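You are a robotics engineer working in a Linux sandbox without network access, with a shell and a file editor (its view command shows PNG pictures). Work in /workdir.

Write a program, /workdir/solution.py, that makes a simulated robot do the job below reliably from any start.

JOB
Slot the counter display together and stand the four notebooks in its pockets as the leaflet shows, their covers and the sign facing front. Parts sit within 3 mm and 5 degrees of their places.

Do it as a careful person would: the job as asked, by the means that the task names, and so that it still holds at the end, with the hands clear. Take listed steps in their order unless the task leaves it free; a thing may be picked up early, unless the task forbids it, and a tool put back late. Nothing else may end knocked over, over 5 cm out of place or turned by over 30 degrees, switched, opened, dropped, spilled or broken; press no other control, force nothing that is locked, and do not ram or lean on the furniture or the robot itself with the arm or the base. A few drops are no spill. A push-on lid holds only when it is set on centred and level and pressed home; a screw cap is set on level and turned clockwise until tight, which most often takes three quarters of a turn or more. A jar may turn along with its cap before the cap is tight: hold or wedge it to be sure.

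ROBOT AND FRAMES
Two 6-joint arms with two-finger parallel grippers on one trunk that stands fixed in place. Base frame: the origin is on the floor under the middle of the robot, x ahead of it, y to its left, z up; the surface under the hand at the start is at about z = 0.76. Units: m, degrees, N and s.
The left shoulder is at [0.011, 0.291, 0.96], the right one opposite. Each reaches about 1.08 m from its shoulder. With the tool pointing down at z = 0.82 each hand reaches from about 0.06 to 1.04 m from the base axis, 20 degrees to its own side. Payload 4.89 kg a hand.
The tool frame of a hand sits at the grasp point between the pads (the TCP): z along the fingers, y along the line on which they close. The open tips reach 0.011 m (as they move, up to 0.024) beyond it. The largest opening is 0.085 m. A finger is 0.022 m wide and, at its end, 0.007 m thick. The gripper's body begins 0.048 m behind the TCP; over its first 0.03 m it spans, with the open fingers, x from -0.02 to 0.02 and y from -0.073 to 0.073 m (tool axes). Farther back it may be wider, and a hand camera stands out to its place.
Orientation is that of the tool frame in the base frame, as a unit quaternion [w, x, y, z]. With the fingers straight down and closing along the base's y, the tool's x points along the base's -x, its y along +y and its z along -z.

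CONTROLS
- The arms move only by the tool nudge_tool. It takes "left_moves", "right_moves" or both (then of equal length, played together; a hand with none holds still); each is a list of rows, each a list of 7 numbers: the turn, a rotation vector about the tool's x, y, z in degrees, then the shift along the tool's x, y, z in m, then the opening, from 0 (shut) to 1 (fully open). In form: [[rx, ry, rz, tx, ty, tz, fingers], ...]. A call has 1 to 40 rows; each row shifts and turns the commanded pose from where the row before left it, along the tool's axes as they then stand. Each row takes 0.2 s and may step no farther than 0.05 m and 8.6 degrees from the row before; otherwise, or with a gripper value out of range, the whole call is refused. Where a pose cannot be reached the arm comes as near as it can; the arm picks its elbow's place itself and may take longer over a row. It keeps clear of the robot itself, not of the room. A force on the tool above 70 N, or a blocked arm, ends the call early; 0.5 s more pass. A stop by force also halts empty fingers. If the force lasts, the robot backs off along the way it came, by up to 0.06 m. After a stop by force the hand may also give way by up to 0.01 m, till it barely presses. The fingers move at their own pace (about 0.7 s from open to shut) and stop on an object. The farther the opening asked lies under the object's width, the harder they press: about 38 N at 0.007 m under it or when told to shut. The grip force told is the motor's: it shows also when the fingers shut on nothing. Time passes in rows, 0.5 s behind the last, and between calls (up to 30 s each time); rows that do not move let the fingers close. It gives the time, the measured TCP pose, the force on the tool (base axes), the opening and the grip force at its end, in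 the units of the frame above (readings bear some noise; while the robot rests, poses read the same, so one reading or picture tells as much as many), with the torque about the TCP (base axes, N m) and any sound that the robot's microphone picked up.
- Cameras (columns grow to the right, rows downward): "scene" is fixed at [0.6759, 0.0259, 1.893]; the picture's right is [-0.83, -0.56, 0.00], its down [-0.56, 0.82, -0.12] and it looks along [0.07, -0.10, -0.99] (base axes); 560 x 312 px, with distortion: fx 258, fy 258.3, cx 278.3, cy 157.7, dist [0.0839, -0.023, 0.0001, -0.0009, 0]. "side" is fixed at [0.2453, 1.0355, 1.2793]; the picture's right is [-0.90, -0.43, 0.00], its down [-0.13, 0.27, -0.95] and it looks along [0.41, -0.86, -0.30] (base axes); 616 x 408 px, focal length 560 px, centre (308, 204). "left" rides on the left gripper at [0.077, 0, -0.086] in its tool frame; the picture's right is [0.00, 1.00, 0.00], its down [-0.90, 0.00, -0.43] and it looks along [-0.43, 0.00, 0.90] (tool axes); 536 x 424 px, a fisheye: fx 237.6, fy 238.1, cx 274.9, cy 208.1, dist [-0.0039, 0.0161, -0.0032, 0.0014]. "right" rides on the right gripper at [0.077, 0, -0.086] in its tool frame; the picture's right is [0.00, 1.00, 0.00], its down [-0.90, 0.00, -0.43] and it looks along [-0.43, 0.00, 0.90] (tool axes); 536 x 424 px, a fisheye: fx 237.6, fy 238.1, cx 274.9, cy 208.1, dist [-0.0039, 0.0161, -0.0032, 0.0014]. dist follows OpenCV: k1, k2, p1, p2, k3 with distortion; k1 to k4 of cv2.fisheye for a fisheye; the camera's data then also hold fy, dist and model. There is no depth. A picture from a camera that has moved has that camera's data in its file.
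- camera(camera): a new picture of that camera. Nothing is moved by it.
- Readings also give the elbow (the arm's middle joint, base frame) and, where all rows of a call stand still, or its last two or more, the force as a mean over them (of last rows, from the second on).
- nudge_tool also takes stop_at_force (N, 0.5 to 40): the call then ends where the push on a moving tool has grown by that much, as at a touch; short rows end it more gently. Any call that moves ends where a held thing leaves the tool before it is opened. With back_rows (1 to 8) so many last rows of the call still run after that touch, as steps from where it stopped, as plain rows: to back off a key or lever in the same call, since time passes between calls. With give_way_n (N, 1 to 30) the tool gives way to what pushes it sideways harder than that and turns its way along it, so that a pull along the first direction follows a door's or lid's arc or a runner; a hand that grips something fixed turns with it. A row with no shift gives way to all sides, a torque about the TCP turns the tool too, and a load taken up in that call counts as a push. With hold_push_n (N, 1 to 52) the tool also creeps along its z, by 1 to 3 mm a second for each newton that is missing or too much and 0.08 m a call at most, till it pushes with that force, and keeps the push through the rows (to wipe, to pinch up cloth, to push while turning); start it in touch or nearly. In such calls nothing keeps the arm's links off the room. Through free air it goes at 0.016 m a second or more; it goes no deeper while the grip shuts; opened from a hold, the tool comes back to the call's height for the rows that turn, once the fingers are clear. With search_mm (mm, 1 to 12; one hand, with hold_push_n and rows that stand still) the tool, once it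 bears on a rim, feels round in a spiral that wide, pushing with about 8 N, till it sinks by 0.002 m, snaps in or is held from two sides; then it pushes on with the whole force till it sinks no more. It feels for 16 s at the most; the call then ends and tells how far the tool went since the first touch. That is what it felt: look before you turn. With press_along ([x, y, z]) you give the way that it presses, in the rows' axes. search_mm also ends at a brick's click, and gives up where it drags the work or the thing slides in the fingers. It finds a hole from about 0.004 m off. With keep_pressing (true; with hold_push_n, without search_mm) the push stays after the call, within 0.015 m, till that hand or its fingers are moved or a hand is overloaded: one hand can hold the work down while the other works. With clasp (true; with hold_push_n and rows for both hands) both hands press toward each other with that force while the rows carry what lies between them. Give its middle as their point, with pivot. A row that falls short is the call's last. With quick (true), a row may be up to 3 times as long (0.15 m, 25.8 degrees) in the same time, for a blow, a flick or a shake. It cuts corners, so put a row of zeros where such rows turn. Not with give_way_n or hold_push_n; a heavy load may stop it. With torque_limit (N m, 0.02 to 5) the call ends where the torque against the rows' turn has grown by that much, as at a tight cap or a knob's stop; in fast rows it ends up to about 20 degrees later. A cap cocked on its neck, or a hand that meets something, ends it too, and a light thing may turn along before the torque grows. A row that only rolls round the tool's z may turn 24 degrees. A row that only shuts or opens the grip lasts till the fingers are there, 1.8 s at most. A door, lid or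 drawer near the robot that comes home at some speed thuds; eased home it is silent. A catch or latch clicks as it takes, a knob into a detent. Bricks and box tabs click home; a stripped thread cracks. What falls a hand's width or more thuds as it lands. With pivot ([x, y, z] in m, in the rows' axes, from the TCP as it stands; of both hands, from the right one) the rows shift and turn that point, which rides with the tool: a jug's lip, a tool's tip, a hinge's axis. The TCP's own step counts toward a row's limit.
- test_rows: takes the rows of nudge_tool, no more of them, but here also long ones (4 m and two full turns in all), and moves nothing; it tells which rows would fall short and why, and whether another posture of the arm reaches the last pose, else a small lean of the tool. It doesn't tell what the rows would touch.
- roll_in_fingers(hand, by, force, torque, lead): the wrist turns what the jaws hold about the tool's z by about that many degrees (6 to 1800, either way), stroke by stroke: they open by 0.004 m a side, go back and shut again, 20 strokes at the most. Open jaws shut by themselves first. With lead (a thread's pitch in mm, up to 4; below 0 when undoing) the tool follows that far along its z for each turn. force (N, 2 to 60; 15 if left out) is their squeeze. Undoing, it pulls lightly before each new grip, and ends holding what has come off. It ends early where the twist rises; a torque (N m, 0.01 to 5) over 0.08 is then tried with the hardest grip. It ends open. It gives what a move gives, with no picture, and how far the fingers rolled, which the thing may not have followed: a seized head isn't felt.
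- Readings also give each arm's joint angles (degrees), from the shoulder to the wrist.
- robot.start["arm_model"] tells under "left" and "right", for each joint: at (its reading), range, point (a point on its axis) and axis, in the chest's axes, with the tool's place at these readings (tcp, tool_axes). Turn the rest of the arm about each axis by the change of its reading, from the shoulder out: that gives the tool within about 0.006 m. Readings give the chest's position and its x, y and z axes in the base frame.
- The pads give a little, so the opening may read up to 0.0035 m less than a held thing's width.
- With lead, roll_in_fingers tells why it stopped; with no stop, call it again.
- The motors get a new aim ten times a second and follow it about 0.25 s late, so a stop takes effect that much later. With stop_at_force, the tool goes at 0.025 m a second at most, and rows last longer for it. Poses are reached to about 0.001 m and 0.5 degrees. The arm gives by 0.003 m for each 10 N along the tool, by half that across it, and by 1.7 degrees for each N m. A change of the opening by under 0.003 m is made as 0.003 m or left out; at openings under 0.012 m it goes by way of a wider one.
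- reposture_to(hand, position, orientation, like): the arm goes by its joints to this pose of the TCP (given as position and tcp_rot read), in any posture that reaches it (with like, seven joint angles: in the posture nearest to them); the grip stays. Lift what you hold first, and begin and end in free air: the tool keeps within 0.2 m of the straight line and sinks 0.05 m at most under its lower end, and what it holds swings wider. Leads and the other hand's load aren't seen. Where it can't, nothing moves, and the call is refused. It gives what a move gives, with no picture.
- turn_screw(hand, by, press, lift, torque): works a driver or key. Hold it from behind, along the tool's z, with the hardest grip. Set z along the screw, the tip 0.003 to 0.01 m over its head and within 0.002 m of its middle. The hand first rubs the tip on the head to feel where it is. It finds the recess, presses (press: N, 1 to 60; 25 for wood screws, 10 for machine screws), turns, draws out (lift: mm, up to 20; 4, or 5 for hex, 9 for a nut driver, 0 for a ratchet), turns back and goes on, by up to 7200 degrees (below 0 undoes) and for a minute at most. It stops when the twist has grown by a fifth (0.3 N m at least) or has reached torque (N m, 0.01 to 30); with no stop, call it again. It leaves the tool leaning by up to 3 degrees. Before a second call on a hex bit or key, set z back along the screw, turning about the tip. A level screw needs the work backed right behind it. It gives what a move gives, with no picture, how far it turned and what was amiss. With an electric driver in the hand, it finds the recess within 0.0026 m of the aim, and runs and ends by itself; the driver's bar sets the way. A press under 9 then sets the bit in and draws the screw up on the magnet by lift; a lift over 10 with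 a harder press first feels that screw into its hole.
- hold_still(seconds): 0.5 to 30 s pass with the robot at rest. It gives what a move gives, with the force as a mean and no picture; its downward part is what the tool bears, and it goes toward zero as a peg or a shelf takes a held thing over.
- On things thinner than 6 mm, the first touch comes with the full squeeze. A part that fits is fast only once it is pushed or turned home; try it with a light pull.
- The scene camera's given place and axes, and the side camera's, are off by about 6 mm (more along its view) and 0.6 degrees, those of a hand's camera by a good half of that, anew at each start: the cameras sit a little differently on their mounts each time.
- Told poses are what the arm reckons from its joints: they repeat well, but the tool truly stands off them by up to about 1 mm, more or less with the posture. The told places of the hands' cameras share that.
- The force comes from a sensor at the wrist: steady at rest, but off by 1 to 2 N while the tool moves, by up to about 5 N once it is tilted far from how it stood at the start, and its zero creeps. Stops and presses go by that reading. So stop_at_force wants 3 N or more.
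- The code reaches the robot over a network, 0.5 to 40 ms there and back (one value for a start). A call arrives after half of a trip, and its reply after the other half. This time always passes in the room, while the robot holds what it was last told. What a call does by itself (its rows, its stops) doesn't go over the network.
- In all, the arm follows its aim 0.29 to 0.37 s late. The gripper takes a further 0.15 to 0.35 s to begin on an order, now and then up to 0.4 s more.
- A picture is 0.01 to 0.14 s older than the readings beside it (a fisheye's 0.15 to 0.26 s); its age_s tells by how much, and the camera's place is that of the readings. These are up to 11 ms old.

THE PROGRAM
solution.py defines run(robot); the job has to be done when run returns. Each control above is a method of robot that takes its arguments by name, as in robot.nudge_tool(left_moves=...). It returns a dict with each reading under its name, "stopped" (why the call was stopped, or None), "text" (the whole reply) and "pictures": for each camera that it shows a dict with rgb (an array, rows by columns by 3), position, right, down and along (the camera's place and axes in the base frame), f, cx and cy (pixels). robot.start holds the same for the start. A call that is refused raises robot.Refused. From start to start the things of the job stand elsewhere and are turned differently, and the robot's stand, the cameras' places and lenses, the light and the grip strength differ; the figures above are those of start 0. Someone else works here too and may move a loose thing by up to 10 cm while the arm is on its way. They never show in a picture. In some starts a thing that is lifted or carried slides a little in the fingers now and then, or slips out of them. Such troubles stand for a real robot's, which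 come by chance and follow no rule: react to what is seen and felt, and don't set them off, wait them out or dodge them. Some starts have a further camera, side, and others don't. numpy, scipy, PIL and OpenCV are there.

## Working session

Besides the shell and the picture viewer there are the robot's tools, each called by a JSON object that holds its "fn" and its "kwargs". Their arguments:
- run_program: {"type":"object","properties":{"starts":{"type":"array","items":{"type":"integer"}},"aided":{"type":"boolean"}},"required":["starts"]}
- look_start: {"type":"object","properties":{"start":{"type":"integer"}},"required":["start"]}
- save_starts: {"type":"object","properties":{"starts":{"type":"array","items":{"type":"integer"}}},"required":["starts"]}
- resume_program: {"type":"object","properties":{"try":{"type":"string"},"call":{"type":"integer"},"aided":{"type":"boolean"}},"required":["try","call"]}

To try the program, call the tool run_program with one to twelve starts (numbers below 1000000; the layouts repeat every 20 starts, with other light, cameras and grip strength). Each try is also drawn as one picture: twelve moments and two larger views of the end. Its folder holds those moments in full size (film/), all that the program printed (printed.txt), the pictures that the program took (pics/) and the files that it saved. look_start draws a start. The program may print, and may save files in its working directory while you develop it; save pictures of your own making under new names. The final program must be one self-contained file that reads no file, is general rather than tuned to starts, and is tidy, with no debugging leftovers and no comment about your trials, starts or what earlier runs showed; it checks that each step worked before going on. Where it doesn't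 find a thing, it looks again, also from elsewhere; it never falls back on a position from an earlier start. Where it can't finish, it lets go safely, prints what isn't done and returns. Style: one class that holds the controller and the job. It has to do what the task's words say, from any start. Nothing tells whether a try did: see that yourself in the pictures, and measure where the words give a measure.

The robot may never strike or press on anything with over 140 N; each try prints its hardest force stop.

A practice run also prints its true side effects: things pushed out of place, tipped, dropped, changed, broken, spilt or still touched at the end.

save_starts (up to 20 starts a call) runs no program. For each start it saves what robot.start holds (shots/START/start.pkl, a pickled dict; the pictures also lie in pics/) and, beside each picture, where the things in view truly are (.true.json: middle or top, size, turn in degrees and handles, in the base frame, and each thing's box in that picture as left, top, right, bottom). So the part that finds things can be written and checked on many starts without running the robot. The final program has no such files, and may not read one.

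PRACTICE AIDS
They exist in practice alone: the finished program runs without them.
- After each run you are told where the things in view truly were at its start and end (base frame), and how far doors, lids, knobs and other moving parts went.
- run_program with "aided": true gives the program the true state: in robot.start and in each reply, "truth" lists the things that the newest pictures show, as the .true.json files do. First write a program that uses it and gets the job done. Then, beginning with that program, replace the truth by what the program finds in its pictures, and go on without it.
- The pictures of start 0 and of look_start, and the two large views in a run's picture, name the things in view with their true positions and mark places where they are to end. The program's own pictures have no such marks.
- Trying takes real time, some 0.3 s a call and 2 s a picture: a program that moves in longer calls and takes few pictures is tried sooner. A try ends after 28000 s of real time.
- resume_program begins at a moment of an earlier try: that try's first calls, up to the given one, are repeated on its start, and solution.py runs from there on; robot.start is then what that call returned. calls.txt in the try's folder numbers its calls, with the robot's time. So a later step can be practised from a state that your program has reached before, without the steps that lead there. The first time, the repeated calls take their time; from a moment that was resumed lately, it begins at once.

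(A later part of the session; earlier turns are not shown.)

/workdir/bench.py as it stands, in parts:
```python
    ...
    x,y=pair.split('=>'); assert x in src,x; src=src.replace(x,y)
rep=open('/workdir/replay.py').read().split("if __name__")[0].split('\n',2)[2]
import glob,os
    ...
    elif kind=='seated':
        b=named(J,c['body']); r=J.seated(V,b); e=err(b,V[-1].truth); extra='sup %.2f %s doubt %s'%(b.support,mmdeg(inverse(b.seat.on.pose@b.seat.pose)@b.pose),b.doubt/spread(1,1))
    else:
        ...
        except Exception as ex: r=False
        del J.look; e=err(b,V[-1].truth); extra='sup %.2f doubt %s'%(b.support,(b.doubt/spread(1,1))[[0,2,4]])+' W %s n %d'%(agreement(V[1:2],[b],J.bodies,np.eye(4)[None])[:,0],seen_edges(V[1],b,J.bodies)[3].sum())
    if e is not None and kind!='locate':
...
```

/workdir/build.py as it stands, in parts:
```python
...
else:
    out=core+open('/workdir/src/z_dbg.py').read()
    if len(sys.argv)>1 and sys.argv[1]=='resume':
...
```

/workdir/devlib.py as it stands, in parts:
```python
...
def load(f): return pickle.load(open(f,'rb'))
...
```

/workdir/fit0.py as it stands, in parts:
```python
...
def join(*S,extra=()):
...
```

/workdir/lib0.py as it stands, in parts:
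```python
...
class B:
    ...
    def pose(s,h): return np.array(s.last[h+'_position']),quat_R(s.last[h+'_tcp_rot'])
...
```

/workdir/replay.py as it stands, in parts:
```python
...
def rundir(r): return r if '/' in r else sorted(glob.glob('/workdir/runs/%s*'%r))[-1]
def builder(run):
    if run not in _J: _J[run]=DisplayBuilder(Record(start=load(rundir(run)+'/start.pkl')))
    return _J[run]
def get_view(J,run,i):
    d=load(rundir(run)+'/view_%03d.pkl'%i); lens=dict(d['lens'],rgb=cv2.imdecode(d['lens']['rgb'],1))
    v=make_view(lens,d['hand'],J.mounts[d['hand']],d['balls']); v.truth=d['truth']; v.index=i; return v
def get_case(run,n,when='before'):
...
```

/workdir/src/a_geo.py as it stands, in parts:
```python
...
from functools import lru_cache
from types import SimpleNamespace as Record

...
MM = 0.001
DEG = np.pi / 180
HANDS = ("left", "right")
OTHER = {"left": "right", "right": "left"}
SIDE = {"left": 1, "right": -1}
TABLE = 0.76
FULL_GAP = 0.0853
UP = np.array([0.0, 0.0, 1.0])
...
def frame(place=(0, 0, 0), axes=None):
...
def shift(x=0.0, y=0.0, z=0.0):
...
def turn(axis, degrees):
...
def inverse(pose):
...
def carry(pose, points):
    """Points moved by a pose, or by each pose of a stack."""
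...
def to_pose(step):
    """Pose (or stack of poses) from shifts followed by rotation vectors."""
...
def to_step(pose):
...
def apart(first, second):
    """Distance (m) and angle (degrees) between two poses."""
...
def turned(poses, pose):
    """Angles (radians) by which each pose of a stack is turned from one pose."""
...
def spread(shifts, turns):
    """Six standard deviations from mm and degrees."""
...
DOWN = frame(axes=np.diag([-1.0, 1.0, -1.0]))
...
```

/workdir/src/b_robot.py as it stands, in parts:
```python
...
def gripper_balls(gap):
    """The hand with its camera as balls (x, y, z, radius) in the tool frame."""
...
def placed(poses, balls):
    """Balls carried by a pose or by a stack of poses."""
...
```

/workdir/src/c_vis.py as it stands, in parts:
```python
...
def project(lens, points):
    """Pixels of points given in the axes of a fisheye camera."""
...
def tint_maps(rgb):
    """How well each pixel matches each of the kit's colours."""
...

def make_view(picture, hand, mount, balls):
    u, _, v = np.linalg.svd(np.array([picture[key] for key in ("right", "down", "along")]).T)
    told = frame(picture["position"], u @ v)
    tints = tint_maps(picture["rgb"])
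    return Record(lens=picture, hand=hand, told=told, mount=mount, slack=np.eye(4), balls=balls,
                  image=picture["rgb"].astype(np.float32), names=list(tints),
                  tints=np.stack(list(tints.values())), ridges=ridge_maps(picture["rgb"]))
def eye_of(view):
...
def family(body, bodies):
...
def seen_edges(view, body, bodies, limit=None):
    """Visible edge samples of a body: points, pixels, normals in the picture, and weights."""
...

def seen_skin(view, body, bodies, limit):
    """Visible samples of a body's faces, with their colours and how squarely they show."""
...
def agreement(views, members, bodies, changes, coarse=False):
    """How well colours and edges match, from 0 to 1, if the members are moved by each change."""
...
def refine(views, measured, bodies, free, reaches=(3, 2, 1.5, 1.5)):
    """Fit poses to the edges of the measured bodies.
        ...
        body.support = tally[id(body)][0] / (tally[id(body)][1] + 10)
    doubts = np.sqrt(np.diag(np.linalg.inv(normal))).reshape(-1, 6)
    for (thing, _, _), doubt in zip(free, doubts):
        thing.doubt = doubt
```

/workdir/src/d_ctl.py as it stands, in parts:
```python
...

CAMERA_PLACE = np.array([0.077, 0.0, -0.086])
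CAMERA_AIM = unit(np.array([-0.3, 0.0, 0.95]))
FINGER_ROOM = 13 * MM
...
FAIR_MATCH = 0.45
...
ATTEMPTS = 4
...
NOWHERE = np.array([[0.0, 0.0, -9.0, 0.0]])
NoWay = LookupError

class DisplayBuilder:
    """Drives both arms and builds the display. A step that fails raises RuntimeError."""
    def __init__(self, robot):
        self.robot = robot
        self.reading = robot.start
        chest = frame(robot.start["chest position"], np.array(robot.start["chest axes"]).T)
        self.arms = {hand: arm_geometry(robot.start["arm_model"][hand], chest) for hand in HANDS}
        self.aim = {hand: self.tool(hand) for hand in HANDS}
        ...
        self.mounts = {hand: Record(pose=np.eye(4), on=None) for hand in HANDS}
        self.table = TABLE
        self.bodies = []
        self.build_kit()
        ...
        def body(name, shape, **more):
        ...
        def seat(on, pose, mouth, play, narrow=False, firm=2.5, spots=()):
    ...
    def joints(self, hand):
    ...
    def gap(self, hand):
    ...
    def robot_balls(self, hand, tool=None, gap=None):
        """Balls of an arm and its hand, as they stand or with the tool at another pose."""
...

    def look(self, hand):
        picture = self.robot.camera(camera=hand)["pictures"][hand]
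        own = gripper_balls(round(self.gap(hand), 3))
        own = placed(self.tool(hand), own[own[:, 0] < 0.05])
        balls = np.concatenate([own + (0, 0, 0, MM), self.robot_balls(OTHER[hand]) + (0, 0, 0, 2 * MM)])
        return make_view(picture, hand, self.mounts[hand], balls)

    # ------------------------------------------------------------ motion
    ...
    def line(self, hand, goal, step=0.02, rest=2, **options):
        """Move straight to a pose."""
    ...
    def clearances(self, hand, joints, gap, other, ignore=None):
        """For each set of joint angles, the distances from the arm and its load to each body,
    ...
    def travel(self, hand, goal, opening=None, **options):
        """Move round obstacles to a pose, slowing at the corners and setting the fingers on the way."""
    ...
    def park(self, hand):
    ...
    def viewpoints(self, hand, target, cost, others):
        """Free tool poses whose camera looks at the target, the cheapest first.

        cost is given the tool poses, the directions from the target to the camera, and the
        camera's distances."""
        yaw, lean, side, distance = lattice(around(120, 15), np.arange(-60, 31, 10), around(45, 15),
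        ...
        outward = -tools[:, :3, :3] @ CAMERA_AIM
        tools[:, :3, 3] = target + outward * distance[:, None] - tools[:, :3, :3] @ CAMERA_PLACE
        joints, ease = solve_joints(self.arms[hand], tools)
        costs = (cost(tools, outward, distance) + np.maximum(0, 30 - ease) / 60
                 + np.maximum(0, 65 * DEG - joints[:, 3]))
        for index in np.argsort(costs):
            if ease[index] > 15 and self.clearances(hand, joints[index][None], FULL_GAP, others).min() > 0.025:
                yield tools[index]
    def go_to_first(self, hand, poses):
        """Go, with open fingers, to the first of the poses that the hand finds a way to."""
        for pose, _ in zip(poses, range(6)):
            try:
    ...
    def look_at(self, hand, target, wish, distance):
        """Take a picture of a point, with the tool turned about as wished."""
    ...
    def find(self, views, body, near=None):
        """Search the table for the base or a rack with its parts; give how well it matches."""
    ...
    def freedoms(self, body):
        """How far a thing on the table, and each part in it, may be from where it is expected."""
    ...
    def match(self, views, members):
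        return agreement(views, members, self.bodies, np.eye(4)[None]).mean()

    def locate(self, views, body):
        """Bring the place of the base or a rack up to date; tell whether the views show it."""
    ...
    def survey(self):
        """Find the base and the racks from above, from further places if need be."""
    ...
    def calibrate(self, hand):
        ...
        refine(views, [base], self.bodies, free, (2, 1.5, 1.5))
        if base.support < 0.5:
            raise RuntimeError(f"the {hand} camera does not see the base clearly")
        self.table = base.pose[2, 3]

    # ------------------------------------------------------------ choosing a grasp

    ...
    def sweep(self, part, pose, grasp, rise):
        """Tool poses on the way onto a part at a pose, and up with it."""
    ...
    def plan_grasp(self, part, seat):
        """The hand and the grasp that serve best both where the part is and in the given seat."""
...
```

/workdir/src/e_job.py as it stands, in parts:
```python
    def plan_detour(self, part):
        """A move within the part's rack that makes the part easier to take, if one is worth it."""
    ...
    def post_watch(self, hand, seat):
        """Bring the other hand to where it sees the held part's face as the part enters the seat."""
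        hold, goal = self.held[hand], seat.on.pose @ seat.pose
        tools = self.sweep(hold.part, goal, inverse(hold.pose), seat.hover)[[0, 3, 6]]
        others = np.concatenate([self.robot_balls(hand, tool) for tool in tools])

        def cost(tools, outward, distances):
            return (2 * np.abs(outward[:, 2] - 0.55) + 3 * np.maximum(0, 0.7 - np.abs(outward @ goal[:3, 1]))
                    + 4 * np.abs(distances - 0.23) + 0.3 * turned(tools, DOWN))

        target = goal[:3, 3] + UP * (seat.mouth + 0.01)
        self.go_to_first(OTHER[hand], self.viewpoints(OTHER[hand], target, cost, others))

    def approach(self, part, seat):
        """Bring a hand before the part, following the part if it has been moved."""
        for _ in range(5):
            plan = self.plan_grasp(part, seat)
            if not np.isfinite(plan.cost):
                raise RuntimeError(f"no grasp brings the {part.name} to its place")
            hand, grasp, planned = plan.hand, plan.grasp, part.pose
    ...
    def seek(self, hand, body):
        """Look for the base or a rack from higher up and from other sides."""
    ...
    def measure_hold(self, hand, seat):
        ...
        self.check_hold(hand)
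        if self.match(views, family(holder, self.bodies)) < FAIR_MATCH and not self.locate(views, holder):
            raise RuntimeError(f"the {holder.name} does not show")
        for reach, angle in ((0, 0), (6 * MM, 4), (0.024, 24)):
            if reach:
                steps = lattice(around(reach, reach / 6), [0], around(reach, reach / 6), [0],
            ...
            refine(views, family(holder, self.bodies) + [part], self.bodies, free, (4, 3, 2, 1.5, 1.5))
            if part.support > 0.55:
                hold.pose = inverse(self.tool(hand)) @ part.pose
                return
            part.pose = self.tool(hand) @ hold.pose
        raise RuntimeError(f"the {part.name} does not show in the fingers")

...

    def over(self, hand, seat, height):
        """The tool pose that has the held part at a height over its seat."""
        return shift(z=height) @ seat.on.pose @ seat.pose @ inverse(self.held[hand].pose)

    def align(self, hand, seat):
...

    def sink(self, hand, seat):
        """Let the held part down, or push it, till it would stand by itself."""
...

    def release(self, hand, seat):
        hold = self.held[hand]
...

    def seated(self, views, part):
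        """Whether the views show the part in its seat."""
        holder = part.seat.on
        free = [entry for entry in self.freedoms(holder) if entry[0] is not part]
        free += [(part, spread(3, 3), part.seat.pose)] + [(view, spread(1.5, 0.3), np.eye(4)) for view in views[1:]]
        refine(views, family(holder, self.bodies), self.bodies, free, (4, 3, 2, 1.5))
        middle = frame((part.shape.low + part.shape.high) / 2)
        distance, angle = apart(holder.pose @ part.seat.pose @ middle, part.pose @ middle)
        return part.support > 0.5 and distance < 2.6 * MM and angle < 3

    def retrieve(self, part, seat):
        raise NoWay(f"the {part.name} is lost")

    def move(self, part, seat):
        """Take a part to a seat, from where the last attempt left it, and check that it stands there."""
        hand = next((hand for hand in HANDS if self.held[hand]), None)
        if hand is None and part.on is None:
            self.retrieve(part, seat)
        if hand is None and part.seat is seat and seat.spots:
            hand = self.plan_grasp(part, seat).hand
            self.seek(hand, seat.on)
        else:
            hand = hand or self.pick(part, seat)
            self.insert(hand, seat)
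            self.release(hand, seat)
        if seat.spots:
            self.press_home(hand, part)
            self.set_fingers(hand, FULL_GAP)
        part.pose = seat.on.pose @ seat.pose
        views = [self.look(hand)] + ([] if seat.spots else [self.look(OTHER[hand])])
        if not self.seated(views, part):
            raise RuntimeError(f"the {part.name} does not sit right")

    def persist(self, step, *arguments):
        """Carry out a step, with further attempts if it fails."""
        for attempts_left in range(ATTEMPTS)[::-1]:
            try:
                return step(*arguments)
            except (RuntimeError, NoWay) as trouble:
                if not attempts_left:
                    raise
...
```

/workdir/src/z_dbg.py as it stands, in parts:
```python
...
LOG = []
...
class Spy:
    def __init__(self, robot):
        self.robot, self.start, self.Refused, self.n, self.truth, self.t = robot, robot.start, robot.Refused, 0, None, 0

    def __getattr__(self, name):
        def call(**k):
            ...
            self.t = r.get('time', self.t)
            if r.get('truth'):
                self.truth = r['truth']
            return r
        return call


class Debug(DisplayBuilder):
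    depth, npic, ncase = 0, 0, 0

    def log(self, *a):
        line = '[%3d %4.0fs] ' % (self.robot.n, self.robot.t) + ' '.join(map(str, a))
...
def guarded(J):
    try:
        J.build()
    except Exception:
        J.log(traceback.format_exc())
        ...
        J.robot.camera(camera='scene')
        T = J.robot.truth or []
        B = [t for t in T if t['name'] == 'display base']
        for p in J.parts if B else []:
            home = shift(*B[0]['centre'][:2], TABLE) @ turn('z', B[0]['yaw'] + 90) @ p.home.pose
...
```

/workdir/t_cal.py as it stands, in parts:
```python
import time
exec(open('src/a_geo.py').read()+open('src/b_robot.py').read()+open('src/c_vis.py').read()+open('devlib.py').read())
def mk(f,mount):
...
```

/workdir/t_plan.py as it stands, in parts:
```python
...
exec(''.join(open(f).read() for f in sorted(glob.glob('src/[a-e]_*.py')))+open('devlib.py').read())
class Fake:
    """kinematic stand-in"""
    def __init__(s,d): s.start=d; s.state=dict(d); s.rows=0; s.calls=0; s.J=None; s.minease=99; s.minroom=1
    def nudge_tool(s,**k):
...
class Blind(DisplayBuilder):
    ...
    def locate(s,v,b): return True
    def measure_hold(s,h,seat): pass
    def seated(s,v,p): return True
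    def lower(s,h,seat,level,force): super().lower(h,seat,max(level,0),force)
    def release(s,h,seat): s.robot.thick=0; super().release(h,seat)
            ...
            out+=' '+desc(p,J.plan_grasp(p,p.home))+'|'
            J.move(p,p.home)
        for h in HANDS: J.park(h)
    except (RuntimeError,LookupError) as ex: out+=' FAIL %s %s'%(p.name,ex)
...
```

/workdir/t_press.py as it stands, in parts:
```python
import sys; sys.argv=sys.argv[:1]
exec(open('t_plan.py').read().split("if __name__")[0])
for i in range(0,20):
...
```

View /workdir/v/o.png

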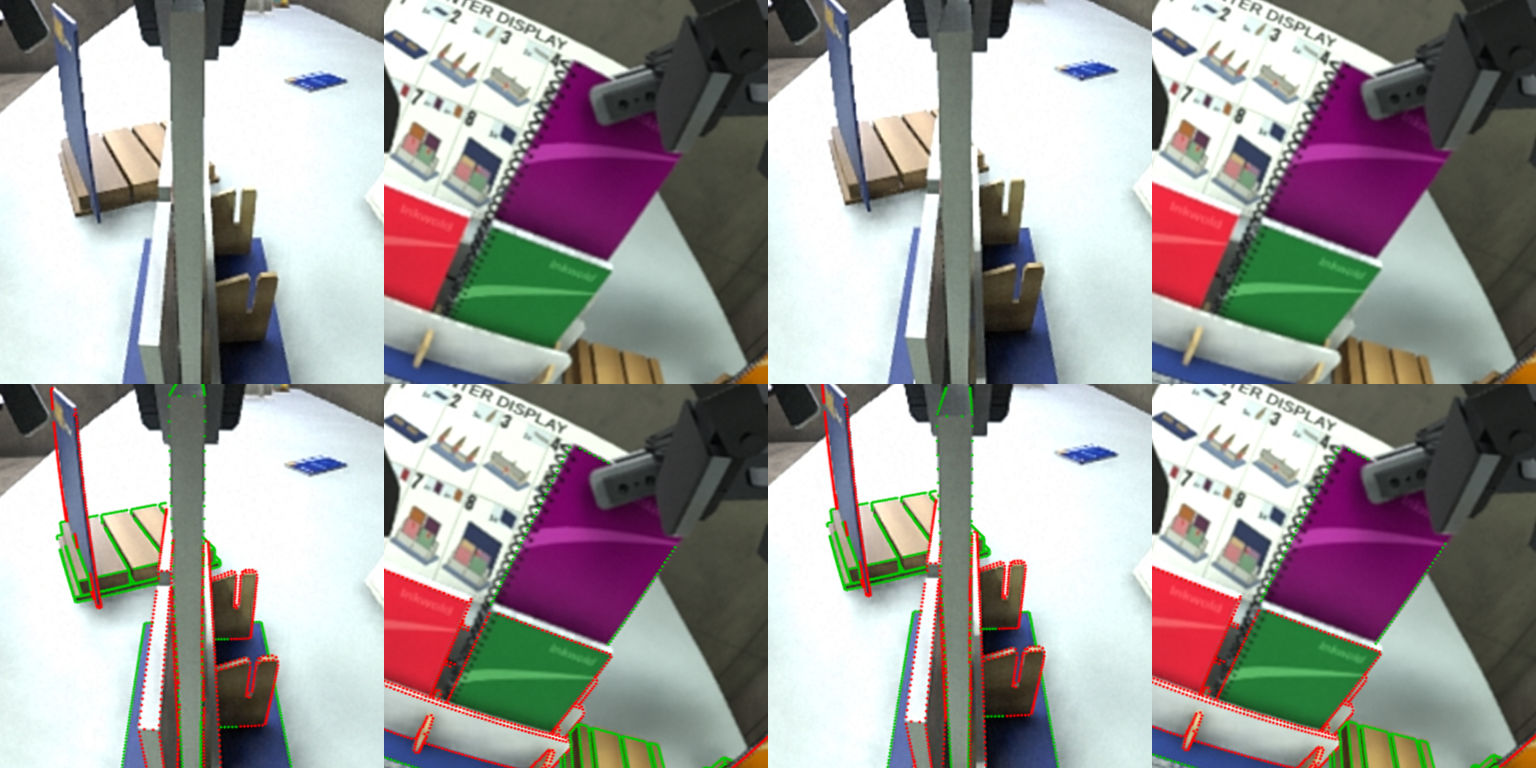

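```bash
cd /workdir && cp -r src src_013 && python3 - <<'EOF'
def sub(f,a,b):
    s=open(f).read(); assert s.count(a)==1,(f,a,s.count(a)); open(f,'w').write(s.replace(a,b))
V,C,E='src/c_vis.py','src/d_ctl.py','src/e_job.py'
sub(V,'''def make_view(picture, hand, mount, balls):
    u, _, v = np.linalg.svd(np.array([picture[key] for key in ("right", "down", "along")]).T)
    told = frame(picture["position"], u @ v)
    tints = tint_maps(picture["rgb"])
    return Record(lens=picture, hand=hand, told=told, mount=mount, slack=np.eye(4), balls=balls,
''','''def camera_pose(picture):
    u, _, v = np.linalg.svd(np.array([picture[key] for key in ("right", "down", "along")]).T)
    return frame(picture["position"], u @ v)


def make_view(picture, mount, balls):
    tints = tint_maps(picture["rgb"])
    return Record(lens=picture, told=camera_pose(picture), mount=mount, slack=np.eye(4), balls=balls,
''')
sub(V,'''def seen_skin(''','''def vagueness(view, body, bodies):
    """How uncertain a view would leave the place of a plate's foot within its plane (mm a pixel)."""
    points, pixels, normals, weights = seen_edges(view, body, bodies)
    steps = np.diag(spread(1, 1))[[0, 2, 4]]
    changes = inverse(eye_of(view)) @ body.pose @ to_pose(steps) @ inverse(body.pose)
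    slopes = np.sum((project(view.lens, carry(changes, points)) - pixels) * normals, 2)
    return np.sqrt(np.trace(inverse((slopes * weights) @ slopes.T + 0.1 * np.eye(3))))


def seen_skin(''')
sub(V,'''    doubts = np.sqrt(np.diag(np.linalg.inv(normal))).reshape(-1, 6)
    for (thing, _, _), doubt in zip(free, doubts):
        thing.doubt = doubt
''','')
sub(C,'''CAMERA_PLACE = np.array([0.077, 0.0, -0.086])
''','')
sub(C,'''        self.table = TABLE
''','''        self.cameras = {hand: inverse(self.tool(hand)) @ camera_pose(robot.start["pictures"][hand])
                        for hand in HANDS}
        self.poor_views = []
        self.table = TABLE
''')
sub(C,'''    def look(self, hand):
        picture = self.robot.camera(camera=hand)["pictures"][hand]
        own = gripper_balls(round(self.gap(hand), 3))
        own = placed(self.tool(hand), own[own[:, 0] < 0.05])
        balls = np.concatenate([own + (0, 0, 0, MM), self.robot_balls(OTHER[hand]) + (0, 0, 0, 2 * MM)])
        return make_view(picture, hand, self.mounts[hand], balls)
''','''    def in_the_way(self, hand, tool, gap):
        """The balls of the robot that may hide things from a hand's camera."""
        own = gripper_balls(round(gap, 3))
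        own = placed(tool, own[own[:, 0] < 0.05])
        return np.concatenate([own + (0, 0, 0, MM), self.robot_balls(OTHER[hand]) + (0, 0, 0, 2 * MM)])

    def look(self, hand):
        picture = self.robot.camera(camera=hand)["pictures"][hand]
        return make_view(picture, self.mounts[hand], self.in_the_way(hand, self.tool(hand), self.gap(hand)))

    def imagine(self, hand, tool):
        """The view, without a picture, that an open hand would have from a pose."""
        return Record(lens=self.robot.start["pictures"][hand], told=tool @ self.cameras[hand],
                      mount=self.mounts[hand], slack=np.eye(4), balls=self.in_the_way(hand, tool, FULL_GAP))
''')
sub(C,'''        cost is given the tool poses, the directions from the target to the camera, and the
        camera's distances."""''','''        cost is given the tool poses, the directions from the target to the camera, and the
        camera's distances. Places near a view that has just proved poor come late."""''')
sub(C,'''        tools[:, :3, 3] = target + outward * distance[:, None] - tools[:, :3, :3] @ CAMERA_PLACE
''','''        eyes = target + outward * distance[:, None]
        tools[:, :3, 3] = eyes - tools[:, :3, :3] @ self.cameras[hand][:3, 3]
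''')
sub(C,'''        for index in np.argsort(costs):
            if ease[index] > 15''','''        for view in self.poor_views:
            costs += np.linalg.norm(eyes - view.told[:3, 3], axis=1) < 0.08
        for index in np.argsort(costs):
            if ease[index] > 15''')
sub(C,'''        if base.support < 0.5:
            raise''','''        if base.support < 0.5:
            mount.pose = np.eye(4)
            self.find(views[-1:], base, near=base.pose[:3, 3])
            raise''')
sub(C,'''        self.table = base.pose[2, 3]
''','''        self.table = base.pose[2, 3]
        self.park(hand)
''')
sub(C,"for pose, _ in zip(poses, range(6)):","for pose in islice(poses, 6):")
sub('src/a_geo.py',"from types import","from itertools import islice\nfrom types import")
sub(E,'''        """Bring the other hand to where it sees the held part's face as the part enters the seat."""
        hold, goal = self.held[hand], seat.on.pose @ seat.pose
        tools = self.sweep(hold.part, goal, inverse(hold.pose), seat.hover)[[0, 3, 6]]
        others = np.concatenate([self.robot_balls(hand, tool) for tool in tools])

        def cost(tools, outward, distances):
            return (2 * np.abs(outward[:, 2] - 0.55) + 3 * np.maximum(0, 0.7 - np.abs(outward @ goal[:3, 1]))
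                    + 4 * np.abs(distances - 0.23) + 0.3 * turned(tools, DOWN))

        target = goal[:3, 3] + UP * (seat.mouth + 0.01)
        self.go_to_first(OTHER[hand], self.viewpoints(OTHER[hand], target, cost, others))
''','''        """Bring the other hand to where it sees the held part's face as the part enters the seat.

        A tall part is watched from further off and more squarely."""
        hold, goal, watcher = self.held[hand], seat.on.pose @ seat.pose, OTHER[hand]
        tools = self.sweep(hold.part, goal, inverse(hold.pose), seat.hover)[[0, 3, 6]]
        others = np.concatenate([self.robot_balls(hand, tool) for tool in tools])
        extra = max(0.0, 1.5 * hold.part.shape.high[2] - 0.23)

        def cost(tools, outward, distances):
            return (2 * np.abs(outward[:, 2] - 0.55 + 2 * extra) + 4 * np.abs(distances - 0.23 - extra)
                    + 3 * np.maximum(0, 0.7 - np.abs(outward @ goal[:3, 1])) + 0.3 * turned(tools, DOWN))

        target = goal[:3, 3] + UP * (seat.mouth + 0.01 + extra)
        tools = list(islice(self.viewpoints(watcher, target, cost, others), 60))
        costs = [vagueness(self.imagine(watcher, tool), hold.part, self.bodies) * (1 + rank / 120)
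                 for rank, tool in enumerate(tools)]
        self.go_to_first(watcher, (tools[index] for index in np.argsort(costs)))
''')
sub(E,'''        if self.match(views, family(holder, self.bodies)) < FAIR_MATCH and not self.locate(views, holder):
            raise RuntimeError(f"the {holder.name} does not show")
''','''        if self.match(views, family(holder, self.bodies)) < FAIR_MATCH and not self.locate(views, holder):
            self.seek(OTHER[hand], holder)
            raise RuntimeError(f"the {holder.name} is not where it was")
''')
sub(E,'''            if part.support > 0.55:
                hold.pose''','''            if part.support > 0.55 and agreement([watching], [part], self.bodies, STILL)[1, 0] > 0.33:
                hold.pose''')
sub(E,'''        raise RuntimeError(f"the {part.name} does not show in the fingers")''','''        self.poor_views.append(watching)
        raise RuntimeError(f"the {part.name} does not show in the fingers")''')
sub(C,"agreement(views, members, self.bodies, np.eye(4)[None]).mean()","agreement(views, members, self.bodies, STILL).mean()")
sub(C,"NoWay = LookupError","STILL = np.eye(4)[None]\nNoWay = LookupError")
sub(E,'''    def over(self, hand, seat, height):
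        """The tool pose that has the held part at a height over its seat."""
        return shift(z=height) @ seat.on.pose @ seat.pose @ inverse(self.held[hand].pose)
''','''    def over(self, hand, seat, height, aside=(0, 0)):
        """The tool pose that has the held part at a height over its seat."""
        return seat.on.pose @ seat.pose @ shift(*aside, height) @ inverse(self.held[hand].pose)
''')
s=open(E).read()
a=s.index('    def sink(self'); b=s.index('    def release(self')
s=s[:a]+'''    def push_in(self, hand, seat):
        """Push the held part into a snug seat till it would stand by itself."""
        part = self.held[hand].part
        for force in (13, 21):
            if self.height(part, seat) > MM:
                self.lower(hand, seat, -(4 + 0.7 * force) * MM, force)
            if self.height(part, seat) < seat.firm:
                return True
        self.measure_hold(hand, seat)
        return self.height(part, seat) < seat.firm

    def get_past(self, hand, seat):
        """Step round the top of a wall that the held part has landed on, and back to the middle."""
        part = self.held[hand].part
        landed = self.height(part, seat)
        for aside in np.array([(2.5, 0), (-2.5, 0), (0, 1.5), (0, -1.5)]) * MM:
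            self.line(hand, self.over(hand, seat, landed + 7 * MM, aside), 0.003, stop_at_force=6)
            self.lower(hand, seat, landed - 11 * MM, 4)
            if self.height(part, seat) < landed - 8 * MM:
                self.line(hand, self.over(hand, seat, self.height(part, seat)), stop_at_force=4)
                return True
        return False

    def let_down(self, hand, seat):
        """Let the held part down onto the floor of a loose seat."""
        part = self.held[hand].part
        for _ in range(3):
            self.lower(hand, seat, -8 * MM, 4)
            if self.height(part, seat) < seat.firm:
                return True
            if seat.narrow or not self.get_past(hand, seat):
                break
        return False

    def insert(self, hand, seat):
        part = self.held[hand].part
        self.travel(hand, self.over(hand, seat, seat.hover))
        self.post_watch(hand, seat)
        sink = self.push_in if seat.spots else self.let_down
        for _ in range(3):
            self.align(hand, seat)
            if self.enter(hand, seat) and sink(hand, seat):
                return
            rise = seat.mouth + 6 * MM - self.height(part, seat)
            if self.line(hand, shift(z=rise) @ self.aim[hand], 0.003, stop_at_force=4) and seat.spots:
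                return
        raise RuntimeError(f"the {part.name} does not go into the {seat.on.name}")

'''+s[b:]
a=s.index('    def seated(self')
s=s[:a]+'''    def seated(self, views, part):
        """Whether the views show the part in its seat."""
        holder = part.seat.on
        part.pose = place = holder.pose @ part.seat.pose
        free = [entry for entry in self.freedoms(holder) if entry[0] is not part]
        free.append((part, spread((2, 2, 1), (3, 1, 2)), part.seat.pose))
        free += [(view, spread(1.5, 0.3), np.eye(4)) for view in views[1:]]
        refine(views, family(holder, self.bodies), self.bodies, free, (4, 3, 2, 1.5))
        place, middle = holder.pose @ part.seat.pose, frame((part.shape.low + part.shape.high) / 2)
        distance, angle = apart(place @ middle, part.pose @ middle)
        if part.support > 0.5 and distance < 2.8 * MM and angle < 4.5:
            return True
        part.pose = place
        return False

    def confirm(self, hand, part):
        """Whether the part stands in its seat; it is looked at from several sides before a no."""
        holder = part.seat.on
        target = carry(holder.pose @ part.seat.pose, (0, 0, 0.6 * part.shape.high[2]))
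        self.park(OTHER[hand])
        for yaw in (-35, 10, -65):
            wish = turn("z", yaw * SIDE[hand]) @ turn("y", -25) @ DOWN
            view = self.look_at(hand, target, wish, max(0.25, 1.5 * part.shape.high[2]))
            if self.locate([view], holder) and self.seated([view], part):
                return True
            self.poor_views.append(view)
        return False

    def retrieve(self, part, seat):
        raise NoWay(f"the {part.name} is lost")

    def move(self, part, seat):
        """Take a part to a seat, from where the last attempt left it, and check that it stands there."""
        hand = next((hand for hand in HANDS if self.held[hand]), None)
        if hand is None and part.on is None:
            self.retrieve(part, seat)
        if hand is None and part.seat is seat and seat.spots:
            hand = self.plan_grasp(part, seat).hand
            self.seek(hand, seat.on)
        else:
            hand = hand or self.pick(part, seat)
            self.insert(hand, seat)
            self.release(hand, seat)
        if seat.spots:
            self.press_home(hand, part)
            part.pose = seat.on.pose @ seat.pose
        elif self.seated([self.look(hand), self.look(OTHER[hand])], part):
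            return
        if not self.confirm(hand, part):
            raise RuntimeError(f"the {part.name} does not sit right")

    def persist(self, step, *arguments):
        """Carry out a step, with further attempts if it fails."""
        self.poor_views = []
        for attempts_left in range(ATTEMPTS)[::-1]:
            try:
                return step(*arguments)
            except self.troubles as trouble:
                if not attempts_left:
                    raise
                print(f"{trouble}; trying again")

    # ------------------------------------------------------------ the job

    def prepare(self):
        views = self.survey()
        for hand in HANDS:
            self.persist(self.calibrate, hand)
        for rack in self.racks:
            self.locate(views, rack)

    def build(self):
        self.prepare()
        for part in self.parts:
            if part.done:
                continue
            detour = self.plan_detour(part)
            if detour.mover:
                self.persist(self.move, detour.mover, detour.seat)
            self.persist(self.move, part, part.home)
            part.done = True

    def put_down(self, hand):
        """Set the held part back where it came from, else on whatever is under it."""
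        part = self.held[hand].part
        try:
            self.insert(hand, part.seat)
        except self.troubles:
            self.line(hand, shift(z=self.table - part.pose[2, 3]) @ self.aim[hand], 0.003, stop_at_force=4)
        if self.held[hand]:
            self.release(hand, part.seat)

    def withdraw(self):
        for hand in sorted(HANDS, key=lambda hand: not self.held[hand]):
            try:
                if self.held[hand]:
                    self.put_down(hand)
                self.park(hand)
            except self.troubles as trouble:
                print(trouble)

    def work(self):
        try:
            self.build()
        except self.troubles as trouble:
            print(f"Giving up: {trouble}.")
        self.withdraw()
        undone = [part.name for part in self.parts if not part.done]
        print("Not in place: " + ", ".join(undone) if undone else "The display is complete.")


def run(robot):
    DisplayBuilder(robot).work()
'''
open(E,'w').write(s)
sub(C,'''        self.reading = robot.start
''','''        self.reading = robot.start
        self.troubles = (RuntimeError, NoWay, robot.Refused)
''')
sub('replay.py',"make_view(lens,d['hand'],J.mounts","make_view(lens,J.mounts")
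sub('replay.py',"Record(start=load(rundir(run)+'/start.pkl'))","Record(Refused=KeyError,start=load(rundir(run)+'/start.pkl'))")
sub('t_plan.py','class Fake:\n','class Fake:\n    Refused=KeyError\n')
Z='src/z_dbg.py'
sub(Z,"        J.build()\n","        J.work()\n")
sub(Z,'''            if r.get('truth'):
                self.truth = r['truth']
''','''            if r.get('truth'):
                self.truth = r['truth']
                for t in self.truth:
                    if 'holder' in t['name'] or 'base' in t['name']:
                        old = self.known.get(t['name'], t)
                        if np.linalg.norm(np.subtract(t['centre'], old['centre'])) > 0.0035 or abs(t['yaw'] - old['yaw']) > 1.5:
                            LOG.append('[%3d %4.0fs] ### MOVED %s %s %s -> %s %s' % (self.n, self.t, t['name'], old['centre'], old['yaw'], t['centre'], t['yaw']))
                            print(LOG[-1])
                    self.known[t['name']] = t
''')
sub(Z,"self.truth, self.t = robot, robot.start, robot.Refused, 0, None, 0\n","self.truth, self.t = robot, robot.start, robot.Refused, 0, None, 0\n        self.known = {}\n")
sub(Z,'''        T = J.robot.truth or []
''','''        T = J.robot.truth or []
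        T = T + [t for k, t in J.robot.known.items() if all(u['name'] != k for u in T)]
''')
sub(Z,'''    def move(self, part, seat):
        pickle''','''    def get_past(self, hand, seat):
        r = super().get_past(hand, seat)
        self.log('!!! get_past', r)
        return r

    def grip(self, part, seat):
        hand = super().grip(part, seat)
        g = self.held[hand].grasp
        self.log('grip', hand, 'x %d z %d lean %d flip %d' % (g[0, 3] / MM, (g[2, 3] - part.shape.high[2]) / MM, round(np.degrees(np.arctan2(g[0, 2], -g[2, 2]))), g[1, 1] < 0), 'gap %.1f force %s' % (self.gap(hand) / MM, self.reading[hand + '_grasp_force']))
        return hand

    def move(self, part, seat):
        pickle''')
s=open('bench.py').read()
s=s.replace(" doubt %s'%(b.support,mmdeg(inverse(b.seat.on.pose@b.seat.pose)@b.pose),b.doubt/spread(1,1))","'%(b.support,mmdeg(inverse(b.seat.on.pose@b.seat.pose)@b.pose))").replace("'sup %.2f doubt %s'%(b.support,(b.doubt/spread(1,1))[[0,2,4]])","'sup %.2f vague %.2f'%(b.support,vagueness(V[1],b,J.bodies))")
open('bench.py','w').write(s)
s=open('t_plan.py').read()
s=s.replace("    def measure_hold(s,h,seat): pass\n","""    def measure_hold(s,h,seat):
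        o=OTHER[h]; s.vague=vagueness(s.imagine(o,s.tool(o)),s.held[h].part,s.bodies); s.seen=sum(seen_edges(s.imagine(o,s.tool(o)),b,s.bodies)[3].sum() for b in family(seat.on,s.bodies))
""").replace("            J.move(p,p.home)\n","            J.move(p,p.home); out+='v%.2f/%d'%(J.vague,J.seen)\n")
open('t_plan.py','w').write(s)
EOF
python3 build.py; (python3 t_plan.py 0 1 2 3 4 5 6 7 8 9 > /tmp/p1.txt & python3 t_plan.py 10 11 12 13 14 15 16 17 18 19 > /tmp/p2.txt; wait); cat /tmp/p1.txt /tmp/p2.txt | sed -E 's/ [LR]-?[0-9]+,[^|]*\|/ /g'
```

```text
1793 lines
0 [ 0.85 -0.08]  v0.42/78 v0.43/308 v0.44/509 v0.21/291 v0.17/426 v0.14/642 v0.29/511 v0.35/400 v0.43/577 v0.48/487 v0.34/460 calls 212 rows 2669 ease 14 20s
1 [ 0.75 -0.03]  v0.45/78 v0.40/326 v0.44/509 v0.23/334 v0.21/407 [sign v0.20/448 v0.38/431 v0.29/430 v0.43/577 v0.43/555 v0.28/534 calls 228 rows 2830 ease 11 25s
2 [ 0.8  -0.08]  v0.43/74 v0.43/308 v0.44/509 v0.17/370 v0.17/484 [sign v0.15/485 v0.29/511 v0.29/430 v0.43/577 v0.48/487 v0.27/524 calls 228 rows 2819 ease 20 22s
3 [0.75 0.02]  v0.43/78 v0.45/276 v0.46/456 v0.18/354 v0.21/355 [sign v0.21/407 v0.29/511 v0.27/471 v0.43/577 v0.42/579 v0.27/534 calls 228 rows 2989 ease 10 29s
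4 [0.8  0.07]  v0.32/333 v0.44/269 v0.44/469 v0.24/260 v0.22/396 [sign v0.20/434 v0.35/417 v0.29/428 v0.47/462 v0.55/486 v0.27/534 calls 230 rows 2977 ease 13 26s
5 [ 0.8  -0.03]  v0.42/79 v0.43/308 v0.44/509 v0.18/354 v0.16/469 [sign v0.16/533 v0.29/511 v0.38/368 v0.43/578 [orange notebook v0.47/486 v0.36/460 calls 243 rows 2974 ease 22 28s
6 [0.75 0.02]  v0.42/75 v0.43/308 v0.44/509 v0.18/354 v0.21/355 [sign v0.21/407 v0.38/431 v0.38/365 v0.43/577 v0.48/487 v0.26/533 calls 228 rows 2728 ease 10 23s
7 [0.7  0.12]  v0.44/84 v0.45/276 v0.44/509 v0.18/354 v0.21/373 [sign v0.19/506 v0.29/511 v0.35/400 v0.48/462 v0.47/487 v0.26/533 calls 230 rows 2890 ease 24 28s
8 [0.85 0.12]  v0.43/251 v0.45/326 v0.43/509 v0.17/367 v0.16/406 [sign v0.19/506 v0.36/416 v0.31/435 v0.55/462 [orange notebook v0.37/625 v0.27/533 calls 245 rows 3122 ease 15 26s
9 [ 0.75 -0.03]  v0.42/72 v0.43/308 v0.44/509 v0.23/334 v0.21/407 [sign v0.20/448 v0.29/511 v0.29/430 v0.43/577 v0.43/556 v0.28/534 calls 228 rows 2695 ease 12 24s
10 [0.8  0.02]  v0.42/60 v0.43/308 v0.44/509 v0.18/354 v0.21/373 [sign v0.19/506 v0.29/511 v0.35/400 v0.48/462 v0.48/487 v0.28/533 calls 227 rows 2774 ease 16 24s
11 [ 0.75 -0.03]   FAIL left cheek the left hand finds no free way calls 19 rows 209 ease 25 14s
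12 [0.75 0.07]  v0.41/58 v0.45/276 v0.45/457 v0.18/354 v0.21/374 [sign v0.19/506 v0.29/511 v0.35/400 v0.43/577 v0.48/487 v0.27/534 calls 227 rows 2905 ease 20 30s
13 [0.7  0.12]  v0.45/102 v0.43/308 v0.44/509 v0.18/354 v0.21/373 [sign v0.20/434 v0.29/511 v0.35/400 v0.48/462 v0.48/487 v0.26/533 calls 228 rows 2770 ease 24 28s
14 [0.75 0.02]  v0.61/44 v0.40/326 v0.44/509 v0.24/260 v0.22/396 [sign v0.20/434 v0.29/511 v0.38/365 v0.43/577 v0.48/487 v0.28/534 calls 228 rows 2868 ease 15 27s
15 [0.75 0.02]  v0.78/80 v0.44/302 v0.44/509 v0.24/260 v0.22/376 [sign v0.21/407 v0.29/511 v0.27/471 v0.43/577 v0.48/487 v0.27/534 calls 228 rows 2903 ease 9 27s
16 [0.85 0.07]  v0.42/46 v0.42/304 v0.43/509 v0.18/354 v0.16/469 [sign v0.16/497 v0.31/493 v0.30/435 v0.55/462 v0.56/495 v0.27/533 calls 227 rows 2870 ease 10 23s
17 [0.7  0.12]  v0.42/78 v0.40/323 v0.47/510 v0.24/260 v0.22/396 [sign v0.20/434 v0.29/511 v0.35/400 v0.43/576 v0.47/487 v0.26/533 calls 229 rows 2909 ease 12 31s
18 [0.8  0.02]  v0.55/53 v0.46/344 v0.44/509 v0.18/354 v0.16/406 [sign v0.21/407 v0.38/431 v0.35/400 v0.48/462 v0.48/487 v0.27/533 calls 227 rows 2828 ease 21 26s
19 [ 0.8  -0.03]  v0.43/78 v0.44/283 v0.46/457 v0.18/354 v0.16/469 [sign v0.16/533 v0.29/511 v0.35/400 v0.43/577 v0.48/487 v0.36/460 calls 228 rows 2853 ease 13 28s
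```

```bash
cd /workdir && cat > /tmp/q.py <<'EOF'
import sys,traceback
sys.argv=['x']
exec(open('/workdir/t_plan.py').read().split("if __name__")[0])
J=setup(11,Blind)
for h in HANDS: J.line(h,shift(0.58,0.24*SIDE[h],1.15)@DOWN)
for h in HANDS: J.park(h)
p=J.parts[0]
try: J.move(p,p.home)
except Exception: traceback.print_exc(limit=-5)
for h in HANDS: print(h,mmdeg(J.tool(h)@inverse(DOWN)) if 0 else to_step(J.tool(h)@inverse(DOWN))*[1,1,1,57,57,57],J.joints(h)/DEG, J.clearances(h,J.joints(h)[None],FULL_GAP,J.robot_balls(OTHER[h])).min())
for run,n in (('013_start0',12),('013_start2',12),('013_start8',12)):
    pass
EOF
python3 /tmp/q.py; cat > /tmp/q2.py <<'EOF'
exec(open('/workdir/replay.py').read().split("if __name__")[0])
for run,n in (('013_start0',12),('013_start2',12),('013_start8',12)):
    J,c,V=get_case(run,n,'after'); print([seen_edges(v,J.base,J.bodies)[3].sum() for v in V], carry(inverse(J.base.pose),V[1].told[:3,3]))
EOF
python3 /tmp/q2.py
```

```text
left [  0.66   0.02   0.87  -3.91 -60.5   66.03] [ 38.67  46.41  93.25 165.98 142.82  98.27] 0.03
right [ 0.76  0.07  0.9   0.   -0.    0.  ] [26.09 57.31 39.03 96.34 90.   26.09] 0.027697078826457264
[np.float64(336.6934525628612), np.float64(101.87264085174775)] [-0.11  0.32  0.17]
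[np.float64(284.45936946066195), np.float64(92.94137203451831)] [-0.11  0.31  0.17]
[np.float64(360.7636594330259), np.float64(235.78205514135587)] [-0.11 -0.16  0.21]Traceback (most recent call last):
  File "<string>", line 1501, in move
  File "<string>", line 1450, in press_home
  File "<string>", line 987, in park
  File "<string>", line 968, in travel
  File "<string>", line 957, in route
LookupError: the left hand finds no free way
```

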